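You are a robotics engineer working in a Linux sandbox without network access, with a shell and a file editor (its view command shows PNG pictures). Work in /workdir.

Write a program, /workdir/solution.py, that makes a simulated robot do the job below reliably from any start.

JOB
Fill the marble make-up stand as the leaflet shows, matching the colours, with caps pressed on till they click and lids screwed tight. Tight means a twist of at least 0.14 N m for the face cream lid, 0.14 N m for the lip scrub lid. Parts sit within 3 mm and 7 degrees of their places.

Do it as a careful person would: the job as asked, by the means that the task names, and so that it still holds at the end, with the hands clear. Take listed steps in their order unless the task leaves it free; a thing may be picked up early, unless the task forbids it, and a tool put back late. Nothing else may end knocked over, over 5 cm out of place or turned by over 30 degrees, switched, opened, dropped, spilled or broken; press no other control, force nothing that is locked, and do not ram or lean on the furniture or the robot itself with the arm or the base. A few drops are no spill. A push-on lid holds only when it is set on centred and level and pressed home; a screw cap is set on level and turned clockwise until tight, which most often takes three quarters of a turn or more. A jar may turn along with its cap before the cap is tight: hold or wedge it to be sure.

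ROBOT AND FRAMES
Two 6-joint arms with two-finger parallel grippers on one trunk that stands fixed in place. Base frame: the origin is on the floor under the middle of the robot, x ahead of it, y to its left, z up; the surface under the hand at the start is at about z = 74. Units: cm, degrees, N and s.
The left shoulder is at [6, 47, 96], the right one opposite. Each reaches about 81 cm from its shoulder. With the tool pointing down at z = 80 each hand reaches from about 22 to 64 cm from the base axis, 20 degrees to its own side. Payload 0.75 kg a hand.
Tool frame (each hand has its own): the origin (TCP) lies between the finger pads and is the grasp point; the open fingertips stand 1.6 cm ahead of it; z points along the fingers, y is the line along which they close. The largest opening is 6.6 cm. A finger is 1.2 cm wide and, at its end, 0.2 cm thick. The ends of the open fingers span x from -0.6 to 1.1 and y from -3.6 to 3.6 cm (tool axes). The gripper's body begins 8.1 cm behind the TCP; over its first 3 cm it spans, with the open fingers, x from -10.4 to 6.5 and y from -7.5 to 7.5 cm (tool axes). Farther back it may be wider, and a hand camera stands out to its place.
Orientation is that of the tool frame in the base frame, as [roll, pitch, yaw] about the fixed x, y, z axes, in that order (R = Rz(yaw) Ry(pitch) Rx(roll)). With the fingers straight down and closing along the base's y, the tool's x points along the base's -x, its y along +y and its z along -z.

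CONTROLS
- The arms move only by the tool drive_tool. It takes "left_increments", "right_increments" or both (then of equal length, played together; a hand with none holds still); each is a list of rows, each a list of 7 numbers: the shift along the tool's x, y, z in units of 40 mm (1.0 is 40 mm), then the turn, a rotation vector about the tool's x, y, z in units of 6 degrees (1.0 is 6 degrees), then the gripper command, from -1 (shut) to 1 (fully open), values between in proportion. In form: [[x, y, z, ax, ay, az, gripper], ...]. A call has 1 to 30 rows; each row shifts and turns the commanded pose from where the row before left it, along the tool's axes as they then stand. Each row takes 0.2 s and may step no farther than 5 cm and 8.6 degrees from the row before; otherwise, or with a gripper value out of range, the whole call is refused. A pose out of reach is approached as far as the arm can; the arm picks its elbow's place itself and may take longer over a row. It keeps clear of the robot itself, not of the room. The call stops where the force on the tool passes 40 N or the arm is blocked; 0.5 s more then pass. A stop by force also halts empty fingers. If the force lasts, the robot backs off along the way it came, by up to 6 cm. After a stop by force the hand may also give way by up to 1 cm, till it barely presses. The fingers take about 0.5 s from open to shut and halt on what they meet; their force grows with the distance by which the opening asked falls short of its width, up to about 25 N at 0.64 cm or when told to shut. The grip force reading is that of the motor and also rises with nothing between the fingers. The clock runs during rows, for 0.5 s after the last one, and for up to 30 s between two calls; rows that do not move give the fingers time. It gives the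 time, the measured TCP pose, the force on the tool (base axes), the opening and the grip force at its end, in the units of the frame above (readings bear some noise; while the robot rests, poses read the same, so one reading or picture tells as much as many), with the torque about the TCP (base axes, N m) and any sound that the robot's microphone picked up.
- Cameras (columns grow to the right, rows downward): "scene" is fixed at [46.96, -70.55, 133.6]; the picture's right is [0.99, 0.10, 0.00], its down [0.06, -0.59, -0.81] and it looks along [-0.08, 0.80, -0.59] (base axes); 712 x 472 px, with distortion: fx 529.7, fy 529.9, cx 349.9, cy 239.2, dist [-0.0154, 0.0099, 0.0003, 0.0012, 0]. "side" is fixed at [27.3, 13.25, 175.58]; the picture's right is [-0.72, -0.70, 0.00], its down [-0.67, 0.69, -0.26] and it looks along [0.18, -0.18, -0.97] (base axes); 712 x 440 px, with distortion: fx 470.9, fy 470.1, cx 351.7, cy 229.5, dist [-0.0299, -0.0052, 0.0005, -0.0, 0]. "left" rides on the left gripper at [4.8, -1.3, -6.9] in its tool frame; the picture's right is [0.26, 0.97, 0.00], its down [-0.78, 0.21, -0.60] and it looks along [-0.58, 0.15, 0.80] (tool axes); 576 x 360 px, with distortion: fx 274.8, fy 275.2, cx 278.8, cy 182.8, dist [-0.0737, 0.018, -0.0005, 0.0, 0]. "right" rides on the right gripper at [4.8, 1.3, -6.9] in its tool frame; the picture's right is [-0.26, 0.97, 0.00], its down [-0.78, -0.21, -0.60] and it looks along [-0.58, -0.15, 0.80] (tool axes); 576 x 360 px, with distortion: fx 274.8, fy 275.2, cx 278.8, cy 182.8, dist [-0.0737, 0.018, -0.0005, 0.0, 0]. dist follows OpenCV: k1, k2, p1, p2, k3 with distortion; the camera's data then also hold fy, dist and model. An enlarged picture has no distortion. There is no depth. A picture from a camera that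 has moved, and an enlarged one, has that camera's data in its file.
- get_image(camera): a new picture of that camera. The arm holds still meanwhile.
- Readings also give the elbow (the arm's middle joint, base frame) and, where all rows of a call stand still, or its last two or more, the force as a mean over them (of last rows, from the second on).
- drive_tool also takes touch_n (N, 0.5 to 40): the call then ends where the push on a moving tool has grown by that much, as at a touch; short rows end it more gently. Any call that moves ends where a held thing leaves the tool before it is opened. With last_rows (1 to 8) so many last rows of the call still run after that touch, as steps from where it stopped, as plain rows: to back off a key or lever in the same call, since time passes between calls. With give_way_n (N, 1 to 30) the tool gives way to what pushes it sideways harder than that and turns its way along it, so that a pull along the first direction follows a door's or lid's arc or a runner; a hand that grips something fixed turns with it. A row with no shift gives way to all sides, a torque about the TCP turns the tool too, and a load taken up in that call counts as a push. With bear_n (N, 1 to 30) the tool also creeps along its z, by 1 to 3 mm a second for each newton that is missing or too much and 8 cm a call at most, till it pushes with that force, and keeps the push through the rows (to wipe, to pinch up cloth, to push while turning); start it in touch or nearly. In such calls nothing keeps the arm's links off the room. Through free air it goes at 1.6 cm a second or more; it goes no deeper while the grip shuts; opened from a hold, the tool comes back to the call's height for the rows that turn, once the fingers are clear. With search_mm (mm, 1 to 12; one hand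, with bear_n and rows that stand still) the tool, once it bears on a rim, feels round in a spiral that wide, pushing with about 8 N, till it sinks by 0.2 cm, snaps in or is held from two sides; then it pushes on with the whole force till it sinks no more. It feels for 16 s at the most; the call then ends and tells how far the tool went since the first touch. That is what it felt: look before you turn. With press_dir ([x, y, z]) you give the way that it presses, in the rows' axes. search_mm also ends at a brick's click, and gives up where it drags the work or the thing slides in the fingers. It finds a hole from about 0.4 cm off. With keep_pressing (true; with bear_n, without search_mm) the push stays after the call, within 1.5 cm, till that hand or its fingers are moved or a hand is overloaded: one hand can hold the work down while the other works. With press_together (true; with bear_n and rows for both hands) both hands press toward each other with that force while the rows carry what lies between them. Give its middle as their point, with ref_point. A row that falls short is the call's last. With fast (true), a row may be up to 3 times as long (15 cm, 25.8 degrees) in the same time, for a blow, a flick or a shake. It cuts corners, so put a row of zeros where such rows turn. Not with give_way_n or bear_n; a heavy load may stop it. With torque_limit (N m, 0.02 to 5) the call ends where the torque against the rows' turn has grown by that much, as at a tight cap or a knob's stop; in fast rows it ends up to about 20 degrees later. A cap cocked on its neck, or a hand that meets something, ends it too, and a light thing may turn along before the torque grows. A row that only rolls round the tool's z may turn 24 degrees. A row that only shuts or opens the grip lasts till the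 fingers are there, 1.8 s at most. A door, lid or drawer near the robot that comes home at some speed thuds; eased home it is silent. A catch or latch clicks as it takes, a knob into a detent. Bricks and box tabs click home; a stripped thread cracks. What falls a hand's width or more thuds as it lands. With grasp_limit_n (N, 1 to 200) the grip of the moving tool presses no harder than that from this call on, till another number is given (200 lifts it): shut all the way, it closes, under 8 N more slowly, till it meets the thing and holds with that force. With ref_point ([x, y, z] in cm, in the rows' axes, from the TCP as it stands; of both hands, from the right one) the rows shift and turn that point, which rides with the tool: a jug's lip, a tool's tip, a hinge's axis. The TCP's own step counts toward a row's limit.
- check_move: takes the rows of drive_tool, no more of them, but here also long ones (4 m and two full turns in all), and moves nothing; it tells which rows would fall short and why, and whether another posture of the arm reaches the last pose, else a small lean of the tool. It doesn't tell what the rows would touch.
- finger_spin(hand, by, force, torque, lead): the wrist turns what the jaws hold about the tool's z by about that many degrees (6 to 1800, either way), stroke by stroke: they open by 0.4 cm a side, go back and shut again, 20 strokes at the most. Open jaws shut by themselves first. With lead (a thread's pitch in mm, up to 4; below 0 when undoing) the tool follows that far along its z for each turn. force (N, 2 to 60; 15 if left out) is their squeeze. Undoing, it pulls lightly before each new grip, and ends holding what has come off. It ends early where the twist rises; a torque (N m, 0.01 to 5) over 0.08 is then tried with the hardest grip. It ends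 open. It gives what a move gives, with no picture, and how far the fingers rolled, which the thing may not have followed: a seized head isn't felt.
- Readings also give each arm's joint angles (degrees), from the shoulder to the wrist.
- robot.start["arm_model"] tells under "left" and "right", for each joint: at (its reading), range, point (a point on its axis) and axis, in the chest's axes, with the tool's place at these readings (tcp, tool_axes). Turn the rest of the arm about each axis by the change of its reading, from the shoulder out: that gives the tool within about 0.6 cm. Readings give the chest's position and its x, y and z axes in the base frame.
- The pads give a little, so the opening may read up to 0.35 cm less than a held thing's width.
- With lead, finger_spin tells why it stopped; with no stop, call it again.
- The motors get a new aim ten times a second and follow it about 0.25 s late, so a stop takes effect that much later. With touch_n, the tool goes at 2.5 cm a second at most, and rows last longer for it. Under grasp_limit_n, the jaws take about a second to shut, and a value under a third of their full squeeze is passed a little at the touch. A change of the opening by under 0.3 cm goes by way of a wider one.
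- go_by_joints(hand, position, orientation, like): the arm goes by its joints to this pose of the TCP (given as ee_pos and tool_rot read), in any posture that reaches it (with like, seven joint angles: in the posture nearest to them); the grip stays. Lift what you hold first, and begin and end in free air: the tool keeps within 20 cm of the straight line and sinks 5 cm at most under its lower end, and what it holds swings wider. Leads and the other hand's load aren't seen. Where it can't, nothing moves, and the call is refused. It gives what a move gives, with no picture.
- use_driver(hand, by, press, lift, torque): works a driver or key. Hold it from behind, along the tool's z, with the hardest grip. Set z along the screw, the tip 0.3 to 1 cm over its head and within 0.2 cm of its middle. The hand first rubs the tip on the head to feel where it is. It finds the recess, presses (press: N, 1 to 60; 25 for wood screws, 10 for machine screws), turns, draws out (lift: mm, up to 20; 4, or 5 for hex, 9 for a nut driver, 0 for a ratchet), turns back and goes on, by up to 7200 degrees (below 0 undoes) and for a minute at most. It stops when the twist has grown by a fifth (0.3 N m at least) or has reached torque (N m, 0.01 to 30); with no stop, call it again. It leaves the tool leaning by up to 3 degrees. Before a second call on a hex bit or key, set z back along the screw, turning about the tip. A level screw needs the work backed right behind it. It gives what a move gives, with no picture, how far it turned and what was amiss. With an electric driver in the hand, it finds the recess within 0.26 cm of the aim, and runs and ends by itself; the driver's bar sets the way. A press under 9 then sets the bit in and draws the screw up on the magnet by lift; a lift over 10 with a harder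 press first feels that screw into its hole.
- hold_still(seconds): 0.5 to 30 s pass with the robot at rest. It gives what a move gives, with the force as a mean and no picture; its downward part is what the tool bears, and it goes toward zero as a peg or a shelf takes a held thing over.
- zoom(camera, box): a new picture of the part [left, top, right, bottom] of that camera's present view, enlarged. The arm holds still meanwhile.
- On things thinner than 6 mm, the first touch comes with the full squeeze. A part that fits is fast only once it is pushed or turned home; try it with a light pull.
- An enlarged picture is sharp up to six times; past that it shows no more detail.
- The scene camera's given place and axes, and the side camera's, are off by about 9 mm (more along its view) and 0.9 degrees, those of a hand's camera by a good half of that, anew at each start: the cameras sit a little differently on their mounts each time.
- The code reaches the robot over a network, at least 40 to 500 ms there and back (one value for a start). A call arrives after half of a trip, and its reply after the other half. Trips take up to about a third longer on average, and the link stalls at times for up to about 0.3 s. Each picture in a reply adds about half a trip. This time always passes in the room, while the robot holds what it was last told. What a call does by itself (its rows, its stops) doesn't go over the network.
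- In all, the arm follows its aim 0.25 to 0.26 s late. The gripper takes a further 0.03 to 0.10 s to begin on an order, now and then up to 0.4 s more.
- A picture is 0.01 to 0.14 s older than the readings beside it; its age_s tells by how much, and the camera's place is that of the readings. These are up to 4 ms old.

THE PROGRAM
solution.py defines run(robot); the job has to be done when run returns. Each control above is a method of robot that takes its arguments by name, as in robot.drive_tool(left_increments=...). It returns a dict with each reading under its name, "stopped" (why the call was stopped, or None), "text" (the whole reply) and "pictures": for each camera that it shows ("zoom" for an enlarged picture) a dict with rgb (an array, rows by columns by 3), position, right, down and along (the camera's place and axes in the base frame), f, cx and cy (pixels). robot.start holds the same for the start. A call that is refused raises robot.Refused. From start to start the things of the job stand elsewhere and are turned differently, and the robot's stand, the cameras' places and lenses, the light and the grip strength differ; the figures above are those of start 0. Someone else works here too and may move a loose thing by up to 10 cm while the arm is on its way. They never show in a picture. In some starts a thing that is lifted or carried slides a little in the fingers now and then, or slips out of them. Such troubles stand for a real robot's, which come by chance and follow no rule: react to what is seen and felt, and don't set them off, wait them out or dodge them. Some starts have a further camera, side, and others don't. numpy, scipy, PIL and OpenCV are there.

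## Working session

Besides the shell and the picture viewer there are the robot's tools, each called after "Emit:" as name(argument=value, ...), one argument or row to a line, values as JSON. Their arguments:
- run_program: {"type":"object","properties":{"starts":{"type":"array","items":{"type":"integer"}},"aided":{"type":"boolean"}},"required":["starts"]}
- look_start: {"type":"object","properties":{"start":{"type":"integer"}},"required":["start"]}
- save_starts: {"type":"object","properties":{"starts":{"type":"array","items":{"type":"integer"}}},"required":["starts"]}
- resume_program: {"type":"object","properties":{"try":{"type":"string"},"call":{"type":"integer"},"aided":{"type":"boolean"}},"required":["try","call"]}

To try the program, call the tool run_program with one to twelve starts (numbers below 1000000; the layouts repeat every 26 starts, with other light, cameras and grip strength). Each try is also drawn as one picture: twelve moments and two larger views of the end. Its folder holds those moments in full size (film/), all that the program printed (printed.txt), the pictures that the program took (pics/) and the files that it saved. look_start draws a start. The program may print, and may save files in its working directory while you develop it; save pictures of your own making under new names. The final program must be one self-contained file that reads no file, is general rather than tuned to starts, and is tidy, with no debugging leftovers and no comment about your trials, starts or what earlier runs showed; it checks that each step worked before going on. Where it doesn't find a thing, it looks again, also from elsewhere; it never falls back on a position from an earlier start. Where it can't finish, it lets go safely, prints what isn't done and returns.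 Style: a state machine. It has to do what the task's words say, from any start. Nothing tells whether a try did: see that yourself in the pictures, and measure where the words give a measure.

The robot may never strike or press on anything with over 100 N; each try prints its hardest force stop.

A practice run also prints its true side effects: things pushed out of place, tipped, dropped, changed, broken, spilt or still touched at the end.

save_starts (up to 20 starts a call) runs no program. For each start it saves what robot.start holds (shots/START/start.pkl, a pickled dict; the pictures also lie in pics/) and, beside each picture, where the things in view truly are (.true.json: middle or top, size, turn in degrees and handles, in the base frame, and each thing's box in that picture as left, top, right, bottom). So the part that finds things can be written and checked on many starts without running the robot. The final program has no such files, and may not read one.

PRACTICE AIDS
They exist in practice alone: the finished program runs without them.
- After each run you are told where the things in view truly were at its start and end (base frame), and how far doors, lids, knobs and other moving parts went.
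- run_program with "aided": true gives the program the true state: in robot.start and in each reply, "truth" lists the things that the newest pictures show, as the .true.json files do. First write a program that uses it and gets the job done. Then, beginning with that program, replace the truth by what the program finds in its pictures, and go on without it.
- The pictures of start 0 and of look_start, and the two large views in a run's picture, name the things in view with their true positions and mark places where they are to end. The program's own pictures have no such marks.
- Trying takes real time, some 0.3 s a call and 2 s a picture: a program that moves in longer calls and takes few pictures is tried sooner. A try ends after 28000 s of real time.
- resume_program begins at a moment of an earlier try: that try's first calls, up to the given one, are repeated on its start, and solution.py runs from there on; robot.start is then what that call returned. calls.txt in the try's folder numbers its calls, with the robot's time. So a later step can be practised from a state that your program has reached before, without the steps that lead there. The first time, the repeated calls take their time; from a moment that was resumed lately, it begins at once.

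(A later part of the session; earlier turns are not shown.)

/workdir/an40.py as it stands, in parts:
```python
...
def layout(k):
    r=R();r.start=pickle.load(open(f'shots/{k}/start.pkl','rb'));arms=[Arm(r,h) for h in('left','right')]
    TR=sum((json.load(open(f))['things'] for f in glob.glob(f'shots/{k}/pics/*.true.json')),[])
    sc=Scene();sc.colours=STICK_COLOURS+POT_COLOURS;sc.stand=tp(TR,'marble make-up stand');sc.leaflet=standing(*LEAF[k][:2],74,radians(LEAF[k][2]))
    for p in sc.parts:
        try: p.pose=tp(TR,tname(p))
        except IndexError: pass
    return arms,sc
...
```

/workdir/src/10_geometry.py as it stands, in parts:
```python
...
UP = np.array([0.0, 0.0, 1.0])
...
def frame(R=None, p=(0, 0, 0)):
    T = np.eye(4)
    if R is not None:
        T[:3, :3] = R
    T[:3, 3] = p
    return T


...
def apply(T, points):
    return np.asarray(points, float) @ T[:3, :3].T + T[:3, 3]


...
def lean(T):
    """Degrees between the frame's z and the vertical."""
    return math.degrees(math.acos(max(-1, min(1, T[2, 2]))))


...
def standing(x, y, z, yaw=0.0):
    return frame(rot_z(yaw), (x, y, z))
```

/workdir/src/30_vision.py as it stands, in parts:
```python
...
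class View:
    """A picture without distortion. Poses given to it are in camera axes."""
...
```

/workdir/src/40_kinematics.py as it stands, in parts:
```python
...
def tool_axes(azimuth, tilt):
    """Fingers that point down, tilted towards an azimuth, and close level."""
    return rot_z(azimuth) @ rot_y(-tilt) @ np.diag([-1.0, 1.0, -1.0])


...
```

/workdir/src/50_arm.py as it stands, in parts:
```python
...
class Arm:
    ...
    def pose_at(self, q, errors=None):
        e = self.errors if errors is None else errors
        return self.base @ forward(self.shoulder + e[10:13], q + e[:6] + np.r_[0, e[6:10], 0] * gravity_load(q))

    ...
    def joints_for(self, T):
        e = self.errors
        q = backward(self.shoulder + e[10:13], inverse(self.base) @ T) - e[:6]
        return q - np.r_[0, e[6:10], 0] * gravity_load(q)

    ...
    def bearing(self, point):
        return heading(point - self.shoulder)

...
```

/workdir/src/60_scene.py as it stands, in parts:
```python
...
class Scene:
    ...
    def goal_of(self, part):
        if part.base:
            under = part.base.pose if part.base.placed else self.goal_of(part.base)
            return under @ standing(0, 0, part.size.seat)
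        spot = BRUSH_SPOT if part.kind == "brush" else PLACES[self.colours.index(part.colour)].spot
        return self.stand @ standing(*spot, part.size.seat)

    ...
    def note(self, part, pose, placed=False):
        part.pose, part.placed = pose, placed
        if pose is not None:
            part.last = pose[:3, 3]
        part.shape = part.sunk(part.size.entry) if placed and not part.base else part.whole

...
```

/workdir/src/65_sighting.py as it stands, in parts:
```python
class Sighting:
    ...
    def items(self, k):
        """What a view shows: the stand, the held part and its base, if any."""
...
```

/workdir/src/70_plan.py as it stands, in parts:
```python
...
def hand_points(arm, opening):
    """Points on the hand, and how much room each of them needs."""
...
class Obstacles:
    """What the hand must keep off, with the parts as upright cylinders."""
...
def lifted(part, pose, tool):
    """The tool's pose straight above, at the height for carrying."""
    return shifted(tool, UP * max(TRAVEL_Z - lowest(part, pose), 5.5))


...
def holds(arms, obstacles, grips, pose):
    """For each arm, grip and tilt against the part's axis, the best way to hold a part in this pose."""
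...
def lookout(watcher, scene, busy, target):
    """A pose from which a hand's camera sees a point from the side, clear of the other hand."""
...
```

```bash
cd /workdir && awk '/^== t=/{p=0} /PICK yellow pot|PICK purple lipstick/{p=1} p' runs/016_start6/printed.txt | grep -v -E '~~|recover,|RECOVER purple' | cut -c1-210 | head -90; for k in 3 5 6 8; do awk 'NR>1{d=$2-t; if($4=="drive_tool"&&pk=="drive_tool"&&d<2.2){s+=d;n++} if(pk=="zoom"){z+=d;m++} if(d>2.2&&pk!="zoom"){o+=d;q++}} {t=$2;pk=$4} END{print s/n,n,"afterzoom",z/m,m,"long",o,q}' runs/016_start$k/calls.txt; done;  awk 'NR>1{d=$2-t; if($4=="drive_tool"&&pk=="drive_tool"&&d<2.2){s+=d;n++} if(pk=="zoom"){z+=d;m++} if(d>2.2&&pk!="zoom"){o+=d;q++}} {t=$2;pk=$4} END{print s/n,n,"afterzoom",z/m,m,"long",o,q}' runs/015_start1/calls.txt; python3 -c "
import pickle;d=pickle.load(open('runs/016_start6/views01.pkl','rb'));print(d['views'][0]['pic']['rgb'].shape,d['views'][0]['pic']['rgb'].dtype)"; ls runs/016_start4 runs/016_start9; free -m
```

```text
== t=280.4 real=1223 PICK yellow pot at [67.3 17.2 73.9] left cost 11.8 tilt 30 grip 2.6 halt (array([33., 15., 74.]), 0)
    seen 0.92 [-0.6  0.7  0.4] d1
    seen 0.89 [ 0.3  0.  -0.5] d2
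    seen 0.83 [-0.5  0.2  0.2] d3
    shut  op 4.11 push 3.0 TRUE [67.6, 16.9, 75.9] foot 74.0 tilt 0 yaw -104.0 
    held stand [-0.3  0.6] slip [-0.8  0.2  0. ] [-0.1 -0.6 -0.1] 157/162 157/195 114/132 71/82 lean 1.7 err [ 0.1 -1.1 -0. ] truetilt 2 d4
    held stand [-0.3  0.5] slip [ 0.2 -0.5  0.1] [-0.1  0.5  0.2] 63/78 165/197 0/15 104/109 lean 0.5 err [-0.3 -1.2 -0.5] truetilt 1 d5
    gate [-1.6 -0.3  3.7] op 4.11 push 3.8 TRUE [33.0, 14.7, 76.1] foot 74.3 tilt 1 yaw 180.0 
    down [ 0.6 -0.8  0.7] op 4.11 push 6.9 TRUE [33.3, 14.7, 75.9] foot 74.0 tilt 0 yaw -180.0 
    away  op 5.61 push -6.5 TRUE [33.6, 14.7, 75.8] foot 74.0 tilt 0 yaw -180.0 
== t=783.7 real=2054 PICK purple lipstick at [48.7 27.9 74. ] left cost 6.4 tilt 5 grip 4.3 halt (array([34.5,  3. , 74. ]), 0)
    seen 0.66 [-0.2 -0.1  0.2] d24
    seen 0.77 [0.5 0.1 0.3] d25
    seen 0.85 [-0.1  0.2  0.2] d26
    shut  op 1.29 push 3.5 TRUE [48.9, 27.6, 77.2] foot 74.0 tilt 0 yaw -97.0 
    held stand [-0.9 -0.2] slip [ 0.3  0.2 -0.8] [-0.3 -0.3  0.7] 111/111 55/55 132/136 56/56 lean 1.3 err [ 1.  -1.5  1.7] truetilt 1 d27
    held stand [-1.2  0.1] slip [ 0.2 -0.1  0.3] [-0.1  0.3 -0.6] 57/60 56/56 54/54 67/67 lean 0.2 err [-1.7 -1.7 -1.8] truetilt 0 d28
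    gate [-0.2 -0.3  3. ] op 1.29 push 2.6 TRUE [34.6, 2.8, 77.3] foot 74.2 tilt 1 yaw -120.0 
    down [ 0.6 -1.4  1.2] op 1.29 push 7.4 TRUE [34.7, 2.7, 77.1] foot 74.0 tilt 0 yaw -120.0 
    away  op 3.02 push -5.1 TRUE [34.7, 2.7, 77.2] foot 74.0 tilt 0 yaw -120.0 
== t=896.9 real=2253 PICK purple lipstick at [34.5  3.  74. ] right cost 4.5 tilt 30 grip 4.3 halt None
    seen None [ 1.4 -1.4 -0. ] d29
    seen 0.85 [ 1.3 -0.3 -0. ] d30
    seen 0.89 [-0.2 -1.6  1.5] d31
    shut  op 1.31 push 2.5 TRUE [34.8, 2.7, 77.2] foot 74.0 tilt 1 yaw -119.0 
!!  carry, purple lipstick: stopped in row 24 (right hand): the force on the tool passed its limit at 40 N (the readings are from after the stop); the commanded pose is now the measured one
    held stand [-0.4 -0.1] slip [0.6 0.1 0.3] [-0.   0.1  0.2] 157/159 74/81 139/146 51/55 lean 2.0 err [ 1.1 -2.1  0.9] truetilt 2 d32
    held stand [-0.1  0.4] slip [ 0.3  0.2 -0. ] [-0.1 -0.  -0.6] 98/107 74/81 47/47 67/67 lean 0.3 err [ 0.2 -1.2  0.5] truetilt 0 d33
    gate [-2.2  0.   3.3] op 1.31 push 3.9 TRUE [37.4, -0.1, 77.4] foot 74.3 tilt 0 yaw -163.0 
    down [0.6 2.4 0.7] op 1.31 push 7.6 TRUE [37.7, 0.1, 77.2] foot 74.0 tilt 1 yaw -162.0 
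    away  op 3.0 push -5.4 TRUE [37.8, 0.3, 77.2] foot 74.0 tilt 0 yaw -162.0 
== t=1030.1 real=2459 PICK purple lipstick at [37.5  0.  74. ] right cost 4.5 tilt 30 grip 4.3 halt None
    seen None [2.2 5.3 0.1] d34
    seen 0.87 [ 2.3  6.8 -0.1] d35
    seen 0.89 [-0.1 -2.   1.4] d36
    shut  op 1.31 push 2.0 TRUE [37.9, 0.3, 77.2] foot 74.0 tilt 0 yaw -162.0 
!!  carry, purple lipstick: stopped in row 24 (right hand): the force on the tool passed its limit at 40 N (the readings are from after the stop); the commanded pose is now the measured one
    held stand [-0.3  0.2] slip [0.9 0.1 1.3] [-0.1 -2.3 -1.1] 150/150 74/80 131/137 54/57 lean 2.6 err [ 1.2 -1.4  0.3] truetilt 3 d37
    held stand [0.1 0.2] slip [0.  0.2 0.4] [ 0.3  0.1 -0. ] 87/89 79/80 47/47 69/69 lean 0.2 err [ 0.5 -1.4  0.5] truetilt 1 d38
    gate [-0.  -0.7  3.3] op 1.3 push 1.8 TRUE [37.6, -0.2, 77.4] foot 74.3 tilt 0 yaw 155.0 
    down [ 0.4 -0.2  0.4] op 1.3 push 6.6 TRUE [37.6, -0.1, 77.2] foot 74.0 tilt 0 yaw 155.0 
    away  op 2.99 push -5.4 TRUE [37.8, 0.0, 77.2] foot 74.0 tilt 0 yaw 155.0 
== t=2486.3 real=4612 PICK yellow pot at [33. 15. 74.] right cost 5.0 tilt 30 grip 2.6 halt None
    seen None [ 4.2 -1.3 -0. ] d97
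    seen 0.87 [ 4.1 -2.9  1.3] d98
    seen 0.84 [-0.4 -0.8  0.2] d99
    shut  op 4.1 push 1.6 TRUE [33.8, 14.7, 75.9] foot 74.0 tilt 0 yaw -180.0 
!!  carry, yellow pot: stopped in row 1 (right hand): the held thing left the tool; the commanded pose is now the measured one
== 2548.3 RECOVER yellow pot TRUE [34.5, 3.8, 76.1] foot 74.0 tilt 90 yaw 78.0
== 2551.0 SEARCH yellow pot TRUE [34.5, 3.8, 76.1] foot 74.0 tilt 90 yaw 78.0
    found yellow pot 0.58 [34.1  3.5 75.9] lean 0 err 0.56 TRUE [34.5, 3.8, 76.1] foot 74.0 tilt 90 yaw 78.0
== t=2621.1 real=4774 PICK yellow pot at [34.1  3.5 74. ] right cost 4.5 tilt 15 grip 2.6 halt None
    seen 0.61 [0.8 0.9 0.1] d100
    seen 0.68 [2.5 1.1 0.7] d101
    seen 0.74 [-0.4  0.9  1.1] d102
    shut  op 4.17 push 2.7 TRUE [34.5, 3.7, 76.1] foot 74.0 tilt 90 yaw 78.0 
    held stand [-0.8  0.4] slip [-0.4  0.3  1.3] [ 0.6  0.3 -0.2] 122/125 83/187 257/257 49/105 lean 0.3 err [ 2.3  1.3 -2.9] truetilt 90 d103
    held stand [-0.9  0.5] slip [-0.7  0.5  2.7] [ 0.6  3.9 -0.6] 108/109 90/186 262/263 6/94 lean 11.8 err [ 2.  -2.6  5.5] truetilt 90 d104
!!  carry, yellow pot: it sits too askew in the fingers
== 2699.1 RECOVER yellow pot TRUE [50.9, -2.7, 86.6] foot 84.4 tilt 90 yaw -180.0
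    held stand [ 0.5 -0.1] slip [-0.8 -0.3  5.1] [ 0.5  7.6 -0. ] 96/96 95/177 99/100 7/82 lean 8.5 err [ 0.3 -1.7  2.6] truetilt 79 d105
    held stand [ 0.5 -0.1] slip [-0.8 -0.3  5.1] [ 0.5  7.6 -0. ] 96/96 95/177 99/100 7/82 lean 8.5 err [ 0.3 -1.7  2.6] truetilt 79 d106
    held stand [ 1.3 -0. ] slip [-0.1  0.   0.2] [-0.8 -0.2 -0.3] 43/76 95/177 56/56 7/103 lean 1.0 err [-1.1 -1.4  1.6] truetilt 70 d107
    held stand [0.2 0.4] slip [-0.3 -0.   2.7] [-0.8  6.1 -0. ] 38/74 100/177 56/56 14/92 lean 2.4 err [-3.2 -3.5  3.1] truetilt 70 d108
    gate [ 0.9  3.1 10.5] op 4.15 push 8.2 TRUE [38.0, 9.2, 76.5] foot 74.0 tilt 71 yaw 119.0 
    down [ 0.9  3.1 10.5] op 4.15 push 8.2 TRUE [38.0, 9.2, 76.5] foot 74.0 tilt 71 yaw 119.0 
    held stand [1.  1.9] slip [0.2 0.2 1.3] [-0.6  1.9 -0.2] 52/71 95/177 52/52 20/94 lean 1.9 err [-3.6 -2.3  2.1] truetilt 73 d109
    held stand [1.  1.9] slip [0.2 0.2 1.3] [-0.6  1.9 -0.2] 52/71 95/177 52/52 20/94 lean 1.9 err [-3.6 -2.3  2.1] truetilt 73 d110
    gate [1.3 1.3 9.5] op 4.14 push 6.9 TRUE [38.0, 9.1, 76.6] foot 74.0 tilt 71 yaw 118.0 
    down [1.3 1.3 9.5] op 4.14 push 6.9 TRUE [38.0, 9.1, 76.6] foot 74.0 tilt 71 yaw 118.0 
    held stand [0.7 1.4] slip [-0.2 -0.   0.7] [0.1 0.6 0.1] 55/78 91/175 52/52 7/94 lean 0.4 err [-2.5 -2.4  2.7] truetilt 71 d111
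    held stand [-0.2  0.5] slip [-3.9 -0.4  6.9] [ 0.5  4.6 -0.5] 39/79 80/172 52/52 9/120 lean 20.4 err [ 0.2 -2.9 -2. ] truetilt 71 d112
!!  aim, yellow pot: it sits too askew in the fingers
== 2797.0 RECOVER yellow pot TRUE [37.7, 9.0, 77.9] foot 75.3 tilt 71 yaw 119.0
    held stand [-0.   0.1] slip [-1.2  0.2  2.6] [ 0.2 -2.2 -0.5] 4/4 99/167 37/39 5/88 lean 3.2 err [ 0.6  2.3 -1.9] truetilt 50 d113
    held stand [0.9 0.6] slip [-1.7  0.4 -1.3] [ 1.5 10.3 -3. ] 4/4 114/175 37/39 59/95 lean 49.5 err [-0.1 -2.5  0.6] truetilt 50 d114
!!  carry, yellow pot: it sits too askew in the fingers
== 2840.4 RECOVER yellow pot TRUE [34.8, 12.1, 87.8] foot 84.9 tilt 50 yaw 179.0
== 2851.0 SEARCH yellow pot TRUE [34.8, 9.4, 75.8] foot 74.0 tilt 0 yaw -175.0
    found yellow pot 0.86 [34.6  9.6 75.9] lean 0 err 0.26 TRUE [34.8, 9.4, 75.8] foot 74.0 tilt 0 yaw -175.0
== t=2870.1 real=5058 PICK yellow pot at [34.6  9.6 74. ] right cost 5.3 tilt 15 grip 2.6 halt None
    seen 0.88 [0.2 0.8 1.2] d115
    seen 0.89 [-0.2 -1.6  0.4] d116
    seen 0.87 [-0.1 -0.4 -0.2] d117
    shut  op 4.1 push 3.2 TRUE [34.8, 9.4, 75.9] foot 74.0 tilt 0 yaw -175.0 thud
    held stand [-0.2  0.9] slip [ 1.5 -0.2  1. ] [-0.   0.3  0.4] 127/130 167/182 188/196 96/97 lean 1.3 err [ 1.6 -0.4  0.2] truetilt 1 d118
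    held stand [ 0.9 -0.9] slip [-0.8  0.5 -0.1] [-0.5  0.  -0.1] 154/159 151/180 216/237 109/109 lean 0.5 err [ 1.3 -0.1 -0.7] truetilt 1 d119
    gate [-0.5 -0.4 14.1] op 4.1 push 0.8 TRUE [51.2, -2.7, 79.1] foot 77.2 tilt 1 yaw 90.0 
    down [ 0.8  1.2 -0.5] op 4.1 push 7.9 TRUE [51.2, -2.7, 77.7] foot 75.8 tilt 1 yaw 91.0 
    away  op 5.62 push -1.1 TRUE [51.3, -2.7, 77.6] foot 75.8 tilt 0 yaw 91.0 
1.82164 864 afterzoom 3.88194 216 long 1280.2 310
1.83325 818 afterzoom 3.76863 204 long 1113.7 278
1.77724 870 afterzoom 3.79957 232 long 1343.3 304
1.93112 694 afterzoom 4.06768 198 long 1308.9 342
1.13348 905 afterzoom 2.48205 195 long 590.6 141
(358, 576, 3) uint8
runs/016_start4:
pics
printed.txt
solution.py

runs/016_start9:
pics
printed.txt
solution.py
               total        used        free      shared  buff/cache   available
Mem:            3987         336        3718          13         112        3650
Swap:              0           0           0
```

View /workdir/runs/016_start6/film.png

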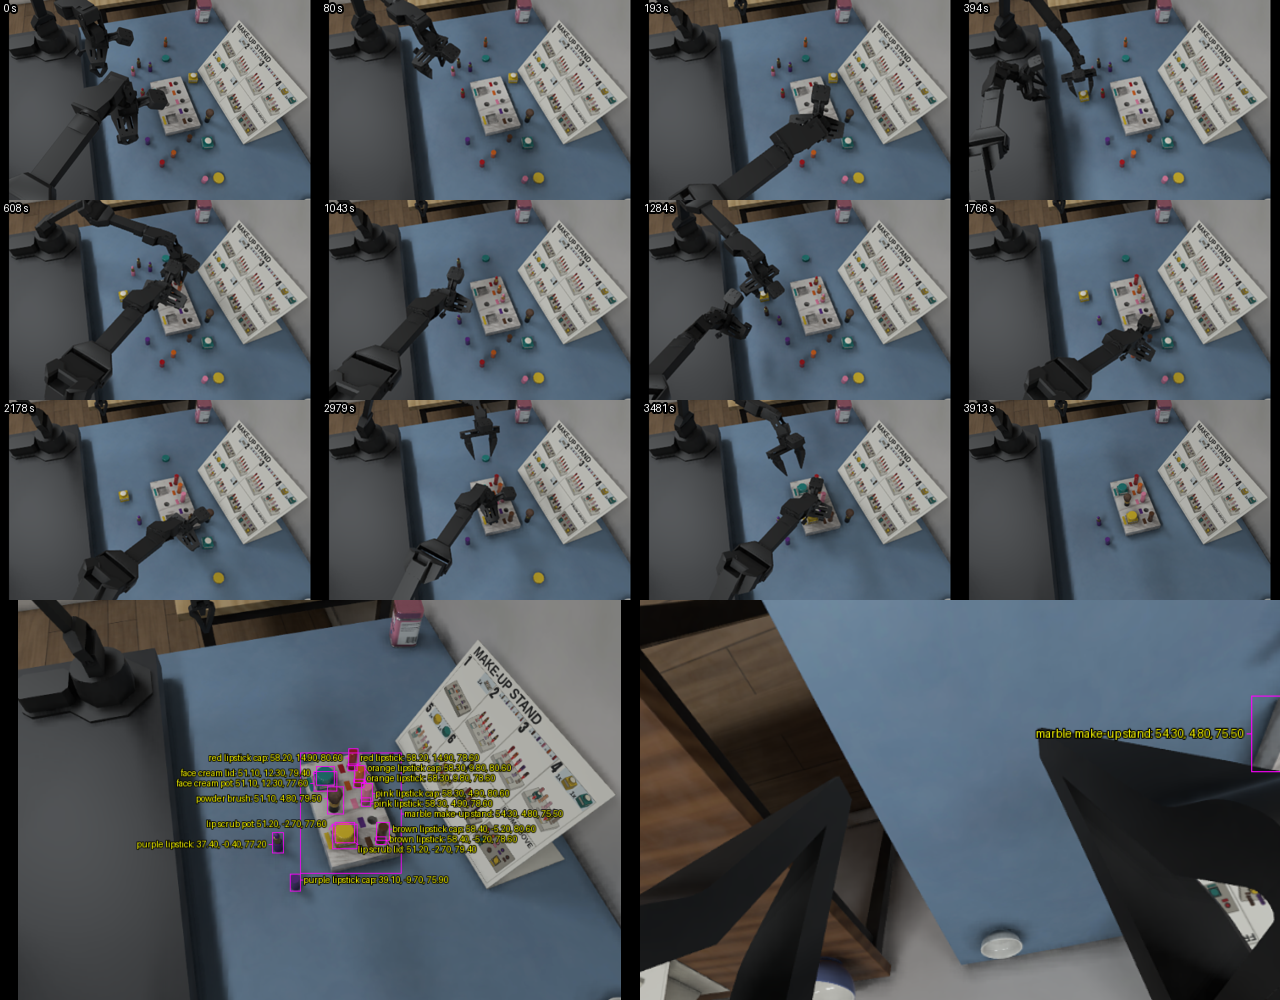

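```bash
cd /workdir && awk '$2>2520 && $2<2556' runs/016_start6/calls.txt; awk '$2>1480 && $2<1520' runs/016_start6/calls.txt | tr '\n' ';'; echo; awk '/^== t=/{p=0} /PICK red cap/{p=1} p' runs/016_start6/printed.txt | cut -c1-210 | head -12; cat runs/016_start4/printed.txt | head; cat > /tmp/t.py <<'E'
import sys;sys.path.insert(0,'/workdir')
from an40 import *
arms,sc=layout(6);a=arms[1]
for z in (90.6,88,86,80):
  for tilt in (30,35,40):
    p=np.array([58.3,-0.2,z]);T=frame(tool_axes(a.bearing(p),radians(tilt)),p);print(z,tilt,np.degrees(a.joints_for(T)))
d=pickle.load(open('/workdir/runs/016_start6/views01.pkl','rb'));v=View(d['views'][0]['pic'],np.ones(3));print({k:(m.dtype,m.nbytes) for k,m in list(v.maps.items())[:2]},len(v.maps))
print(pickle.load(open('/workdir/shots/6/start.pkl','rb'))['arm_model']['right']['range'])
E
python3 /tmp/t.py; python3 -c "import threadpoolctl"; env | grep -i -E 'thread|omp'; grep -B3 -A12 "too askew" runs/016_start5/printed.txt | cut -c1-220;  grep -B8 -A1 "too askew" runs/016_start3/printed.txt | cut -c1-220
```

```text
1013 2520.3 s drive_tool
1014 2522.1 s drive_tool
1015 2523.8 s drive_tool
1016 2525.5 s drive_tool
1017 2527.5 s drive_tool
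1018 2529.3 s drive_tool
1019 2530.2 s zoom
1020 2533.3 s drive_tool
1021 2535.8 s drive_tool
1022 2539.3 s drive_tool
1023 2546.8 s drive_tool
1024 2548.3 s drive_tool
1025 2551.0 s drive_tool
1026 2555.8 s drive_tool
578 1480.3 s drive_tool;579 1482.1 s drive_tool;580 1483.9 s drive_tool;581 1485.8 s drive_tool;582 1487.5 s drive_tool;583 1489.4 s drive_tool;584 1491.2 s drive_tool;585 1492.0 s zoom;586 1495.1 s drive_tool;587 1497.7 s drive_tool;588 1501.3 s drive_tool;589 1507.7 s drive_tool;590 1515.2 s drive_tool;591 1517.9 s drive_tool;
== t=1443.8 real=3075 PICK red cap at [ 42.3 -19.8  74. ] right cost 5.7 tilt 5 grip 2.7 halt (array([33.,  6., 74.]), 0)
    seen 0.88 [ 0.  -0.6  0.1] d51
    seen 0.91 [ 0.3 -0.1  0.7] d52
    seen 0.89 [0.1 0.  0.4] d53
    shut  op 1.86 push 3.0 TRUE [42.5, -20.1, 75.9] foot 74.0 tilt 1 yaw -100.0 
    ~~ 1515.2 STOP stopped in row 29 (left hand): the arm was blocked (hand on the other arm); the commanded pose is now the measured one op 6.58 tcp [31.8 22.1 95.9] 
!!  carry, red cap: stopped in row 29 (left hand): the arm was blocked (hand on the other arm); the commanded pose is now the measured one
== 1515.2 RECOVER red cap TRUE [35.5, 4.2, 85.8] foot 83.9 tilt 3 yaw -39.0
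    held stand [-0.8  0.4] slip [-1.3 -0.1  1.4] [-0.3  1.   0.8] 116/116 45/46 90/101 33/35 lean 3.8 err [ 1.4 -1.9  0.4] truetilt 5 d54
    held stand [0.1 0. ] slip [ 0.1 -0.  -0.6] [-0.1 -0.8  0.3] 2/2 46/47 0/0 56/57 lean 0.8 err [ 1.4 -1.6  1. ] truetilt 1 d55
    gate [-0.5 -0.3  3.6] op 1.86 push 3.2 TRUE [33.1, 5.9, 76.2] foot 74.2 tilt 1 yaw -66.0 
    down [1.1 2.8 1. ] op 1.86 push 7.9 TRUE [33.3, 6.2, 75.9] foot 74.0 tilt 2 yaw -66.0 
90.6 30 [41.84 67.59 11.23 -0.   71.18  0.  ]
90.6 35 [41.84 58.68 30.47 -0.   55.86  0.  ]
90.6 40 [41.84 52.96 43.59  0.   43.45  0.  ]
88 30 [41.84 69.99 11.23 -0.   68.78  0.  ]
88 35 [41.84 59.02 34.77 -0.   51.22  0.  ]
88 40 [41.84 54.25 46.11  0.   39.64  0.  ]
86 30 [41.84 71.86 11.23 -0.   66.91 -0.  ]
86 35 [41.84 59.85 36.97 -0.   48.18  0.  ]
86 40 [41.84 55.56 47.46  0.   36.98 -0.  ]
80 30 [41.84 71.16 24.11 -0.   54.73 -0.  ]
80 35 [41.84 64.31 39.73 -0.   40.96  0.  ]
80 40 [41.84 60.83 48.9   0.   30.28  0.  ]
{'table': (dtype('float32'), 824832), 'grey': (dtype('float32'), 824832)} 17
[[-175.0, 175.0], [-104.0, 70.0], [0.0, 0.0], [2.0, 178.0], [-175.0, 175.0], [-105.0, 126.0], [-175.0, 175.0]]
    seen 0.85 [ 0.1 -0.5 -0.2] d70
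    shut  op 1.86 push 2.2 TRUE [44.0, -20.1, 75.9] foot 74.0 tilt 0 yaw -93.0 
    held stand [-1.4  0.4] slip [ 1.  -0.1 -0.3] [-0.  -1.7  0.1] base [0.3 0.4] [-0.2  0.5] 124/124 63/66 14/16 21/21 50/52 41/46 lean 1.4 err [-0.1 -0.3  0.2] truetilt 0 d71
!!  carry, purple cap: it sits too askew in the fingers
== 1872.8 RECOVER purple cap TRUE [56.1, 0.3, 86.7] foot 84.8 tilt 0 yaw -13.0
    held stand [ 0.4 -0.4] slip [-0.6  0.2 -0.1] [-0.4  0.7  0.4] 92/92 65/66 89/89 39/46 lean 0.3 err [ 0.4 -0.4 -0.7] truetilt 1 d72
    held stand [0.4 0.5] slip [-0.3 -0.2  0. ] [ 0.2 -0.1 -0.5] 23/26 61/66 61/61 61/61 lean 0.7 err [ 0.1 -0.7 -1.2] truetilt 1 d73
    gate [0.2 0.2 4.2] op 1.86 push 3.3 TRUE [35.6, 0.1, 76.4] foot 74.5 tilt 1 yaw -14.0 
    down [ 1.5  1.3 -0.7] op 1.86 push 8.8 TRUE [35.7, 0.2, 75.9] foot 74.0 tilt 0 yaw -14.0 
    away  op 3.36 push -5.8 TRUE [35.7, 0.2, 75.9] foot 74.0 tilt 0 yaw -13.0 
== t=1936.7 real=3853 PICK purple cap at [36.  0. 74.] right cost 5.0 tilt 30 grip 2.7 halt None
    seen None [0. 0. 0.] d74
    seen 0.94 [ 1.2  1.1 -0.1] d75
    seen 0.92 [ 0.   0.3 -0.6] d76
    shut  op 1.85 push 1.9 TRUE [35.8, 0.2, 75.9] foot 74.0 tilt 0 yaw -14.0 
    held stand [-0.1 -0.1] slip [ 1.2 -0.1  0. ] [ 0.2 -0.1 -0.1] base [0.3 0.3] [ 0.3 -0.2] 129/129 60/67 14/14 22/22 49/52 41/45 lean 0.7 err [-0.1 -0.3 -0.2] truetilt 1 d77
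== t=2594.0 real=4772 PICK yellow pot at [25.6 -0.5 74.1] right cost 5.5 tilt 25 grip 2.6 halt None
    seen 0.9 [0.9 1.3 0.6] d101
    seen 0.86 [ 0.6 -0.3  0.4] d102
    seen 0.84 [ 0.6 -0.1 -0.3] d103
    shut  op 4.11 push 2.1 TRUE [25.7, -0.7, 75.9] foot 74.0 tilt 0 yaw 178.0 
    ~~ 2663.0 CARRY INHAND lip scrub pot [ 3.8 -2.   2.2] [37.7, 0.5, 86.5] tilt 20 op 4.11 stop None 
    ~~ 2669.6 CARRY INHAND lip scrub pot [ 1.  -8.5 -1.1] [51.1, -0.9, 85.7] tilt 5 op 4.11 stop None 
    held stand [-1.6  1.1] slip [ 1.1 -0.2  4.6] [ 0.3 -1.9  0.1] 94/95 137/189 196/196 88/97 lean 2.9 err [ 2.2 -0.3  0.1] truetilt 3 d104
!!  carry, yellow pot: it sits too askew in the fingers
== 2678.4 RECOVER yellow pot TRUE [51.9, -0.9, 86.5] foot 84.5 tilt 3 yaw 11.0Traceback (most recent call last):
  File "<string>", line 1, in <module>
    import threadpoolctl
ModuleNotFoundError: No module named 'threadpoolctl'
```

```bash
cd /workdir && cat > /tmp/t.py <<'E'
import sys;sys.path.insert(0,'/workdir')
from an40 import *
d=pickle.load(open('/workdir/runs/016_start6/views01.pkl','rb'))
arms,sc=layout(6);L,R_=arms
cap=sc.parts[5]
for p in sc.parts[:5]: sc.note(p,sc.goal_of(p),True)
sc.note(sc.parts[3],standing(37.8,0,74));sc.note(sc.parts[11],standing(33.6,14.7,74))
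halt=standing(33,6,74)
h=holds([R_],Obstacles(sc,cap),cap.size.grips,halt)
tool=h[(R_,cap.size.grips[0],5)].tool
up=lifted(cap,halt,tool);R_.q=R_.joints_for(up);R_.opening=1.9;print(np.degrees(R_.q),up[:3,3])
post=lookout(L,sc,R_,halt[:3,3]+UP*2);print(post[:3,3],lean(post),np.degrees(L.joints_for(post)))
q0=L.joints_for(frame(tool_axes(0,0),(32,46,100)));q1=L.joints_for(post)
busy=apply(up,hand_points(R_,1.9)[0])
for s in np.linspace(0,1,11):
    P=L.pose_at(q0+s*(q1-q0));h=apply(P,hand_points(L,6.6)[0]);D=norm(h[:,None]-busy,axis=2);i,j=np.unravel_index(D.argmin(),D.shape)
    print(round(s,1),P[:3,3],D.min().round(1),hand_points(L,6.6)[0][i],hand_points(R_,1.9)[0][j])
E
python3 /tmp/t.py; ls runs/016_start6/film; ls runs/016_start6/pics | awk -F_ '$1>570&&$1<600'
```

```text
[ 62.35  55.71  33.45   2.32  86.41 -27.71] [33.    6.23 88.52]
[15.63 12.58 94.4 ] 145.0 [-92.51  -1.09 121.87  41.34  57.35 -98.3 ]
0.0 [ 32.  46. 100.] 23.6 [ 2.2 -7.5 -8.1] [-10.4   2.4 -14.5]
0.1 [32.5  43.16 99.19] 20.0 [-2.2 -7.5 -8.1] [-10.4  -2.4 -14.5]
0.2 [32.73 40.07 98.46] 16.4 [-2.2 -7.5 -8.1] [-10.4  -2.4 -14.5]
0.3 [32.59 36.75 97.81] 12.5 [-2.2  -7.5  -9.55] [-10.4   0.  -14.5]
0.4 [32.03 33.23 97.21] 8.7 [-2.2  -7.5  -9.55] [-10.4   0.  -14.5]
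0.5 [30.94 29.55 96.67] 4.9 [-2.2  -7.5  -9.55] [-10.4   2.4 -14.5]
0.6 [29.26 25.8  96.17] 2.6 [-3.  -6.7 -6. ] [-10.4   2.4 -12. ]
0.7 [26.91 22.1  95.71] 3.8 [-7.95 -2.4  -9.5 ] [-10.4   2.4 -14.5]
0.8 [23.87 18.55 95.27] 5.0 [-3.  -6.7 -6. ] [ -2.2   7.5 -11. ]
0.9 [20.1  15.33 94.84] 6.9 [-1.   -4.56 -1.  ] [-2.2  7.5 -8.1]
1.0 [15.63 12.58 94.4 ] 10.6 [-0.34 -3.37  0.8 ] [-2.2  7.5 -8.1]
00_0s.png
01_80s.png
02_193s.png
03_394s.png
04_608s.png
05_1043s.png
06_1284s.png
07_1766s.png
08_2178s.png
09_2979s.png
10_3481s.png
11_3913s.png
574_zoom.json
574_zoom.png
575_zoom.json
575_zoom.png
577_zoom.json
577_zoom.png
578_zoom.json
578_zoom.png
595_zoom.json
595_zoom.png
596_zoom.json
596_zoom.png
```

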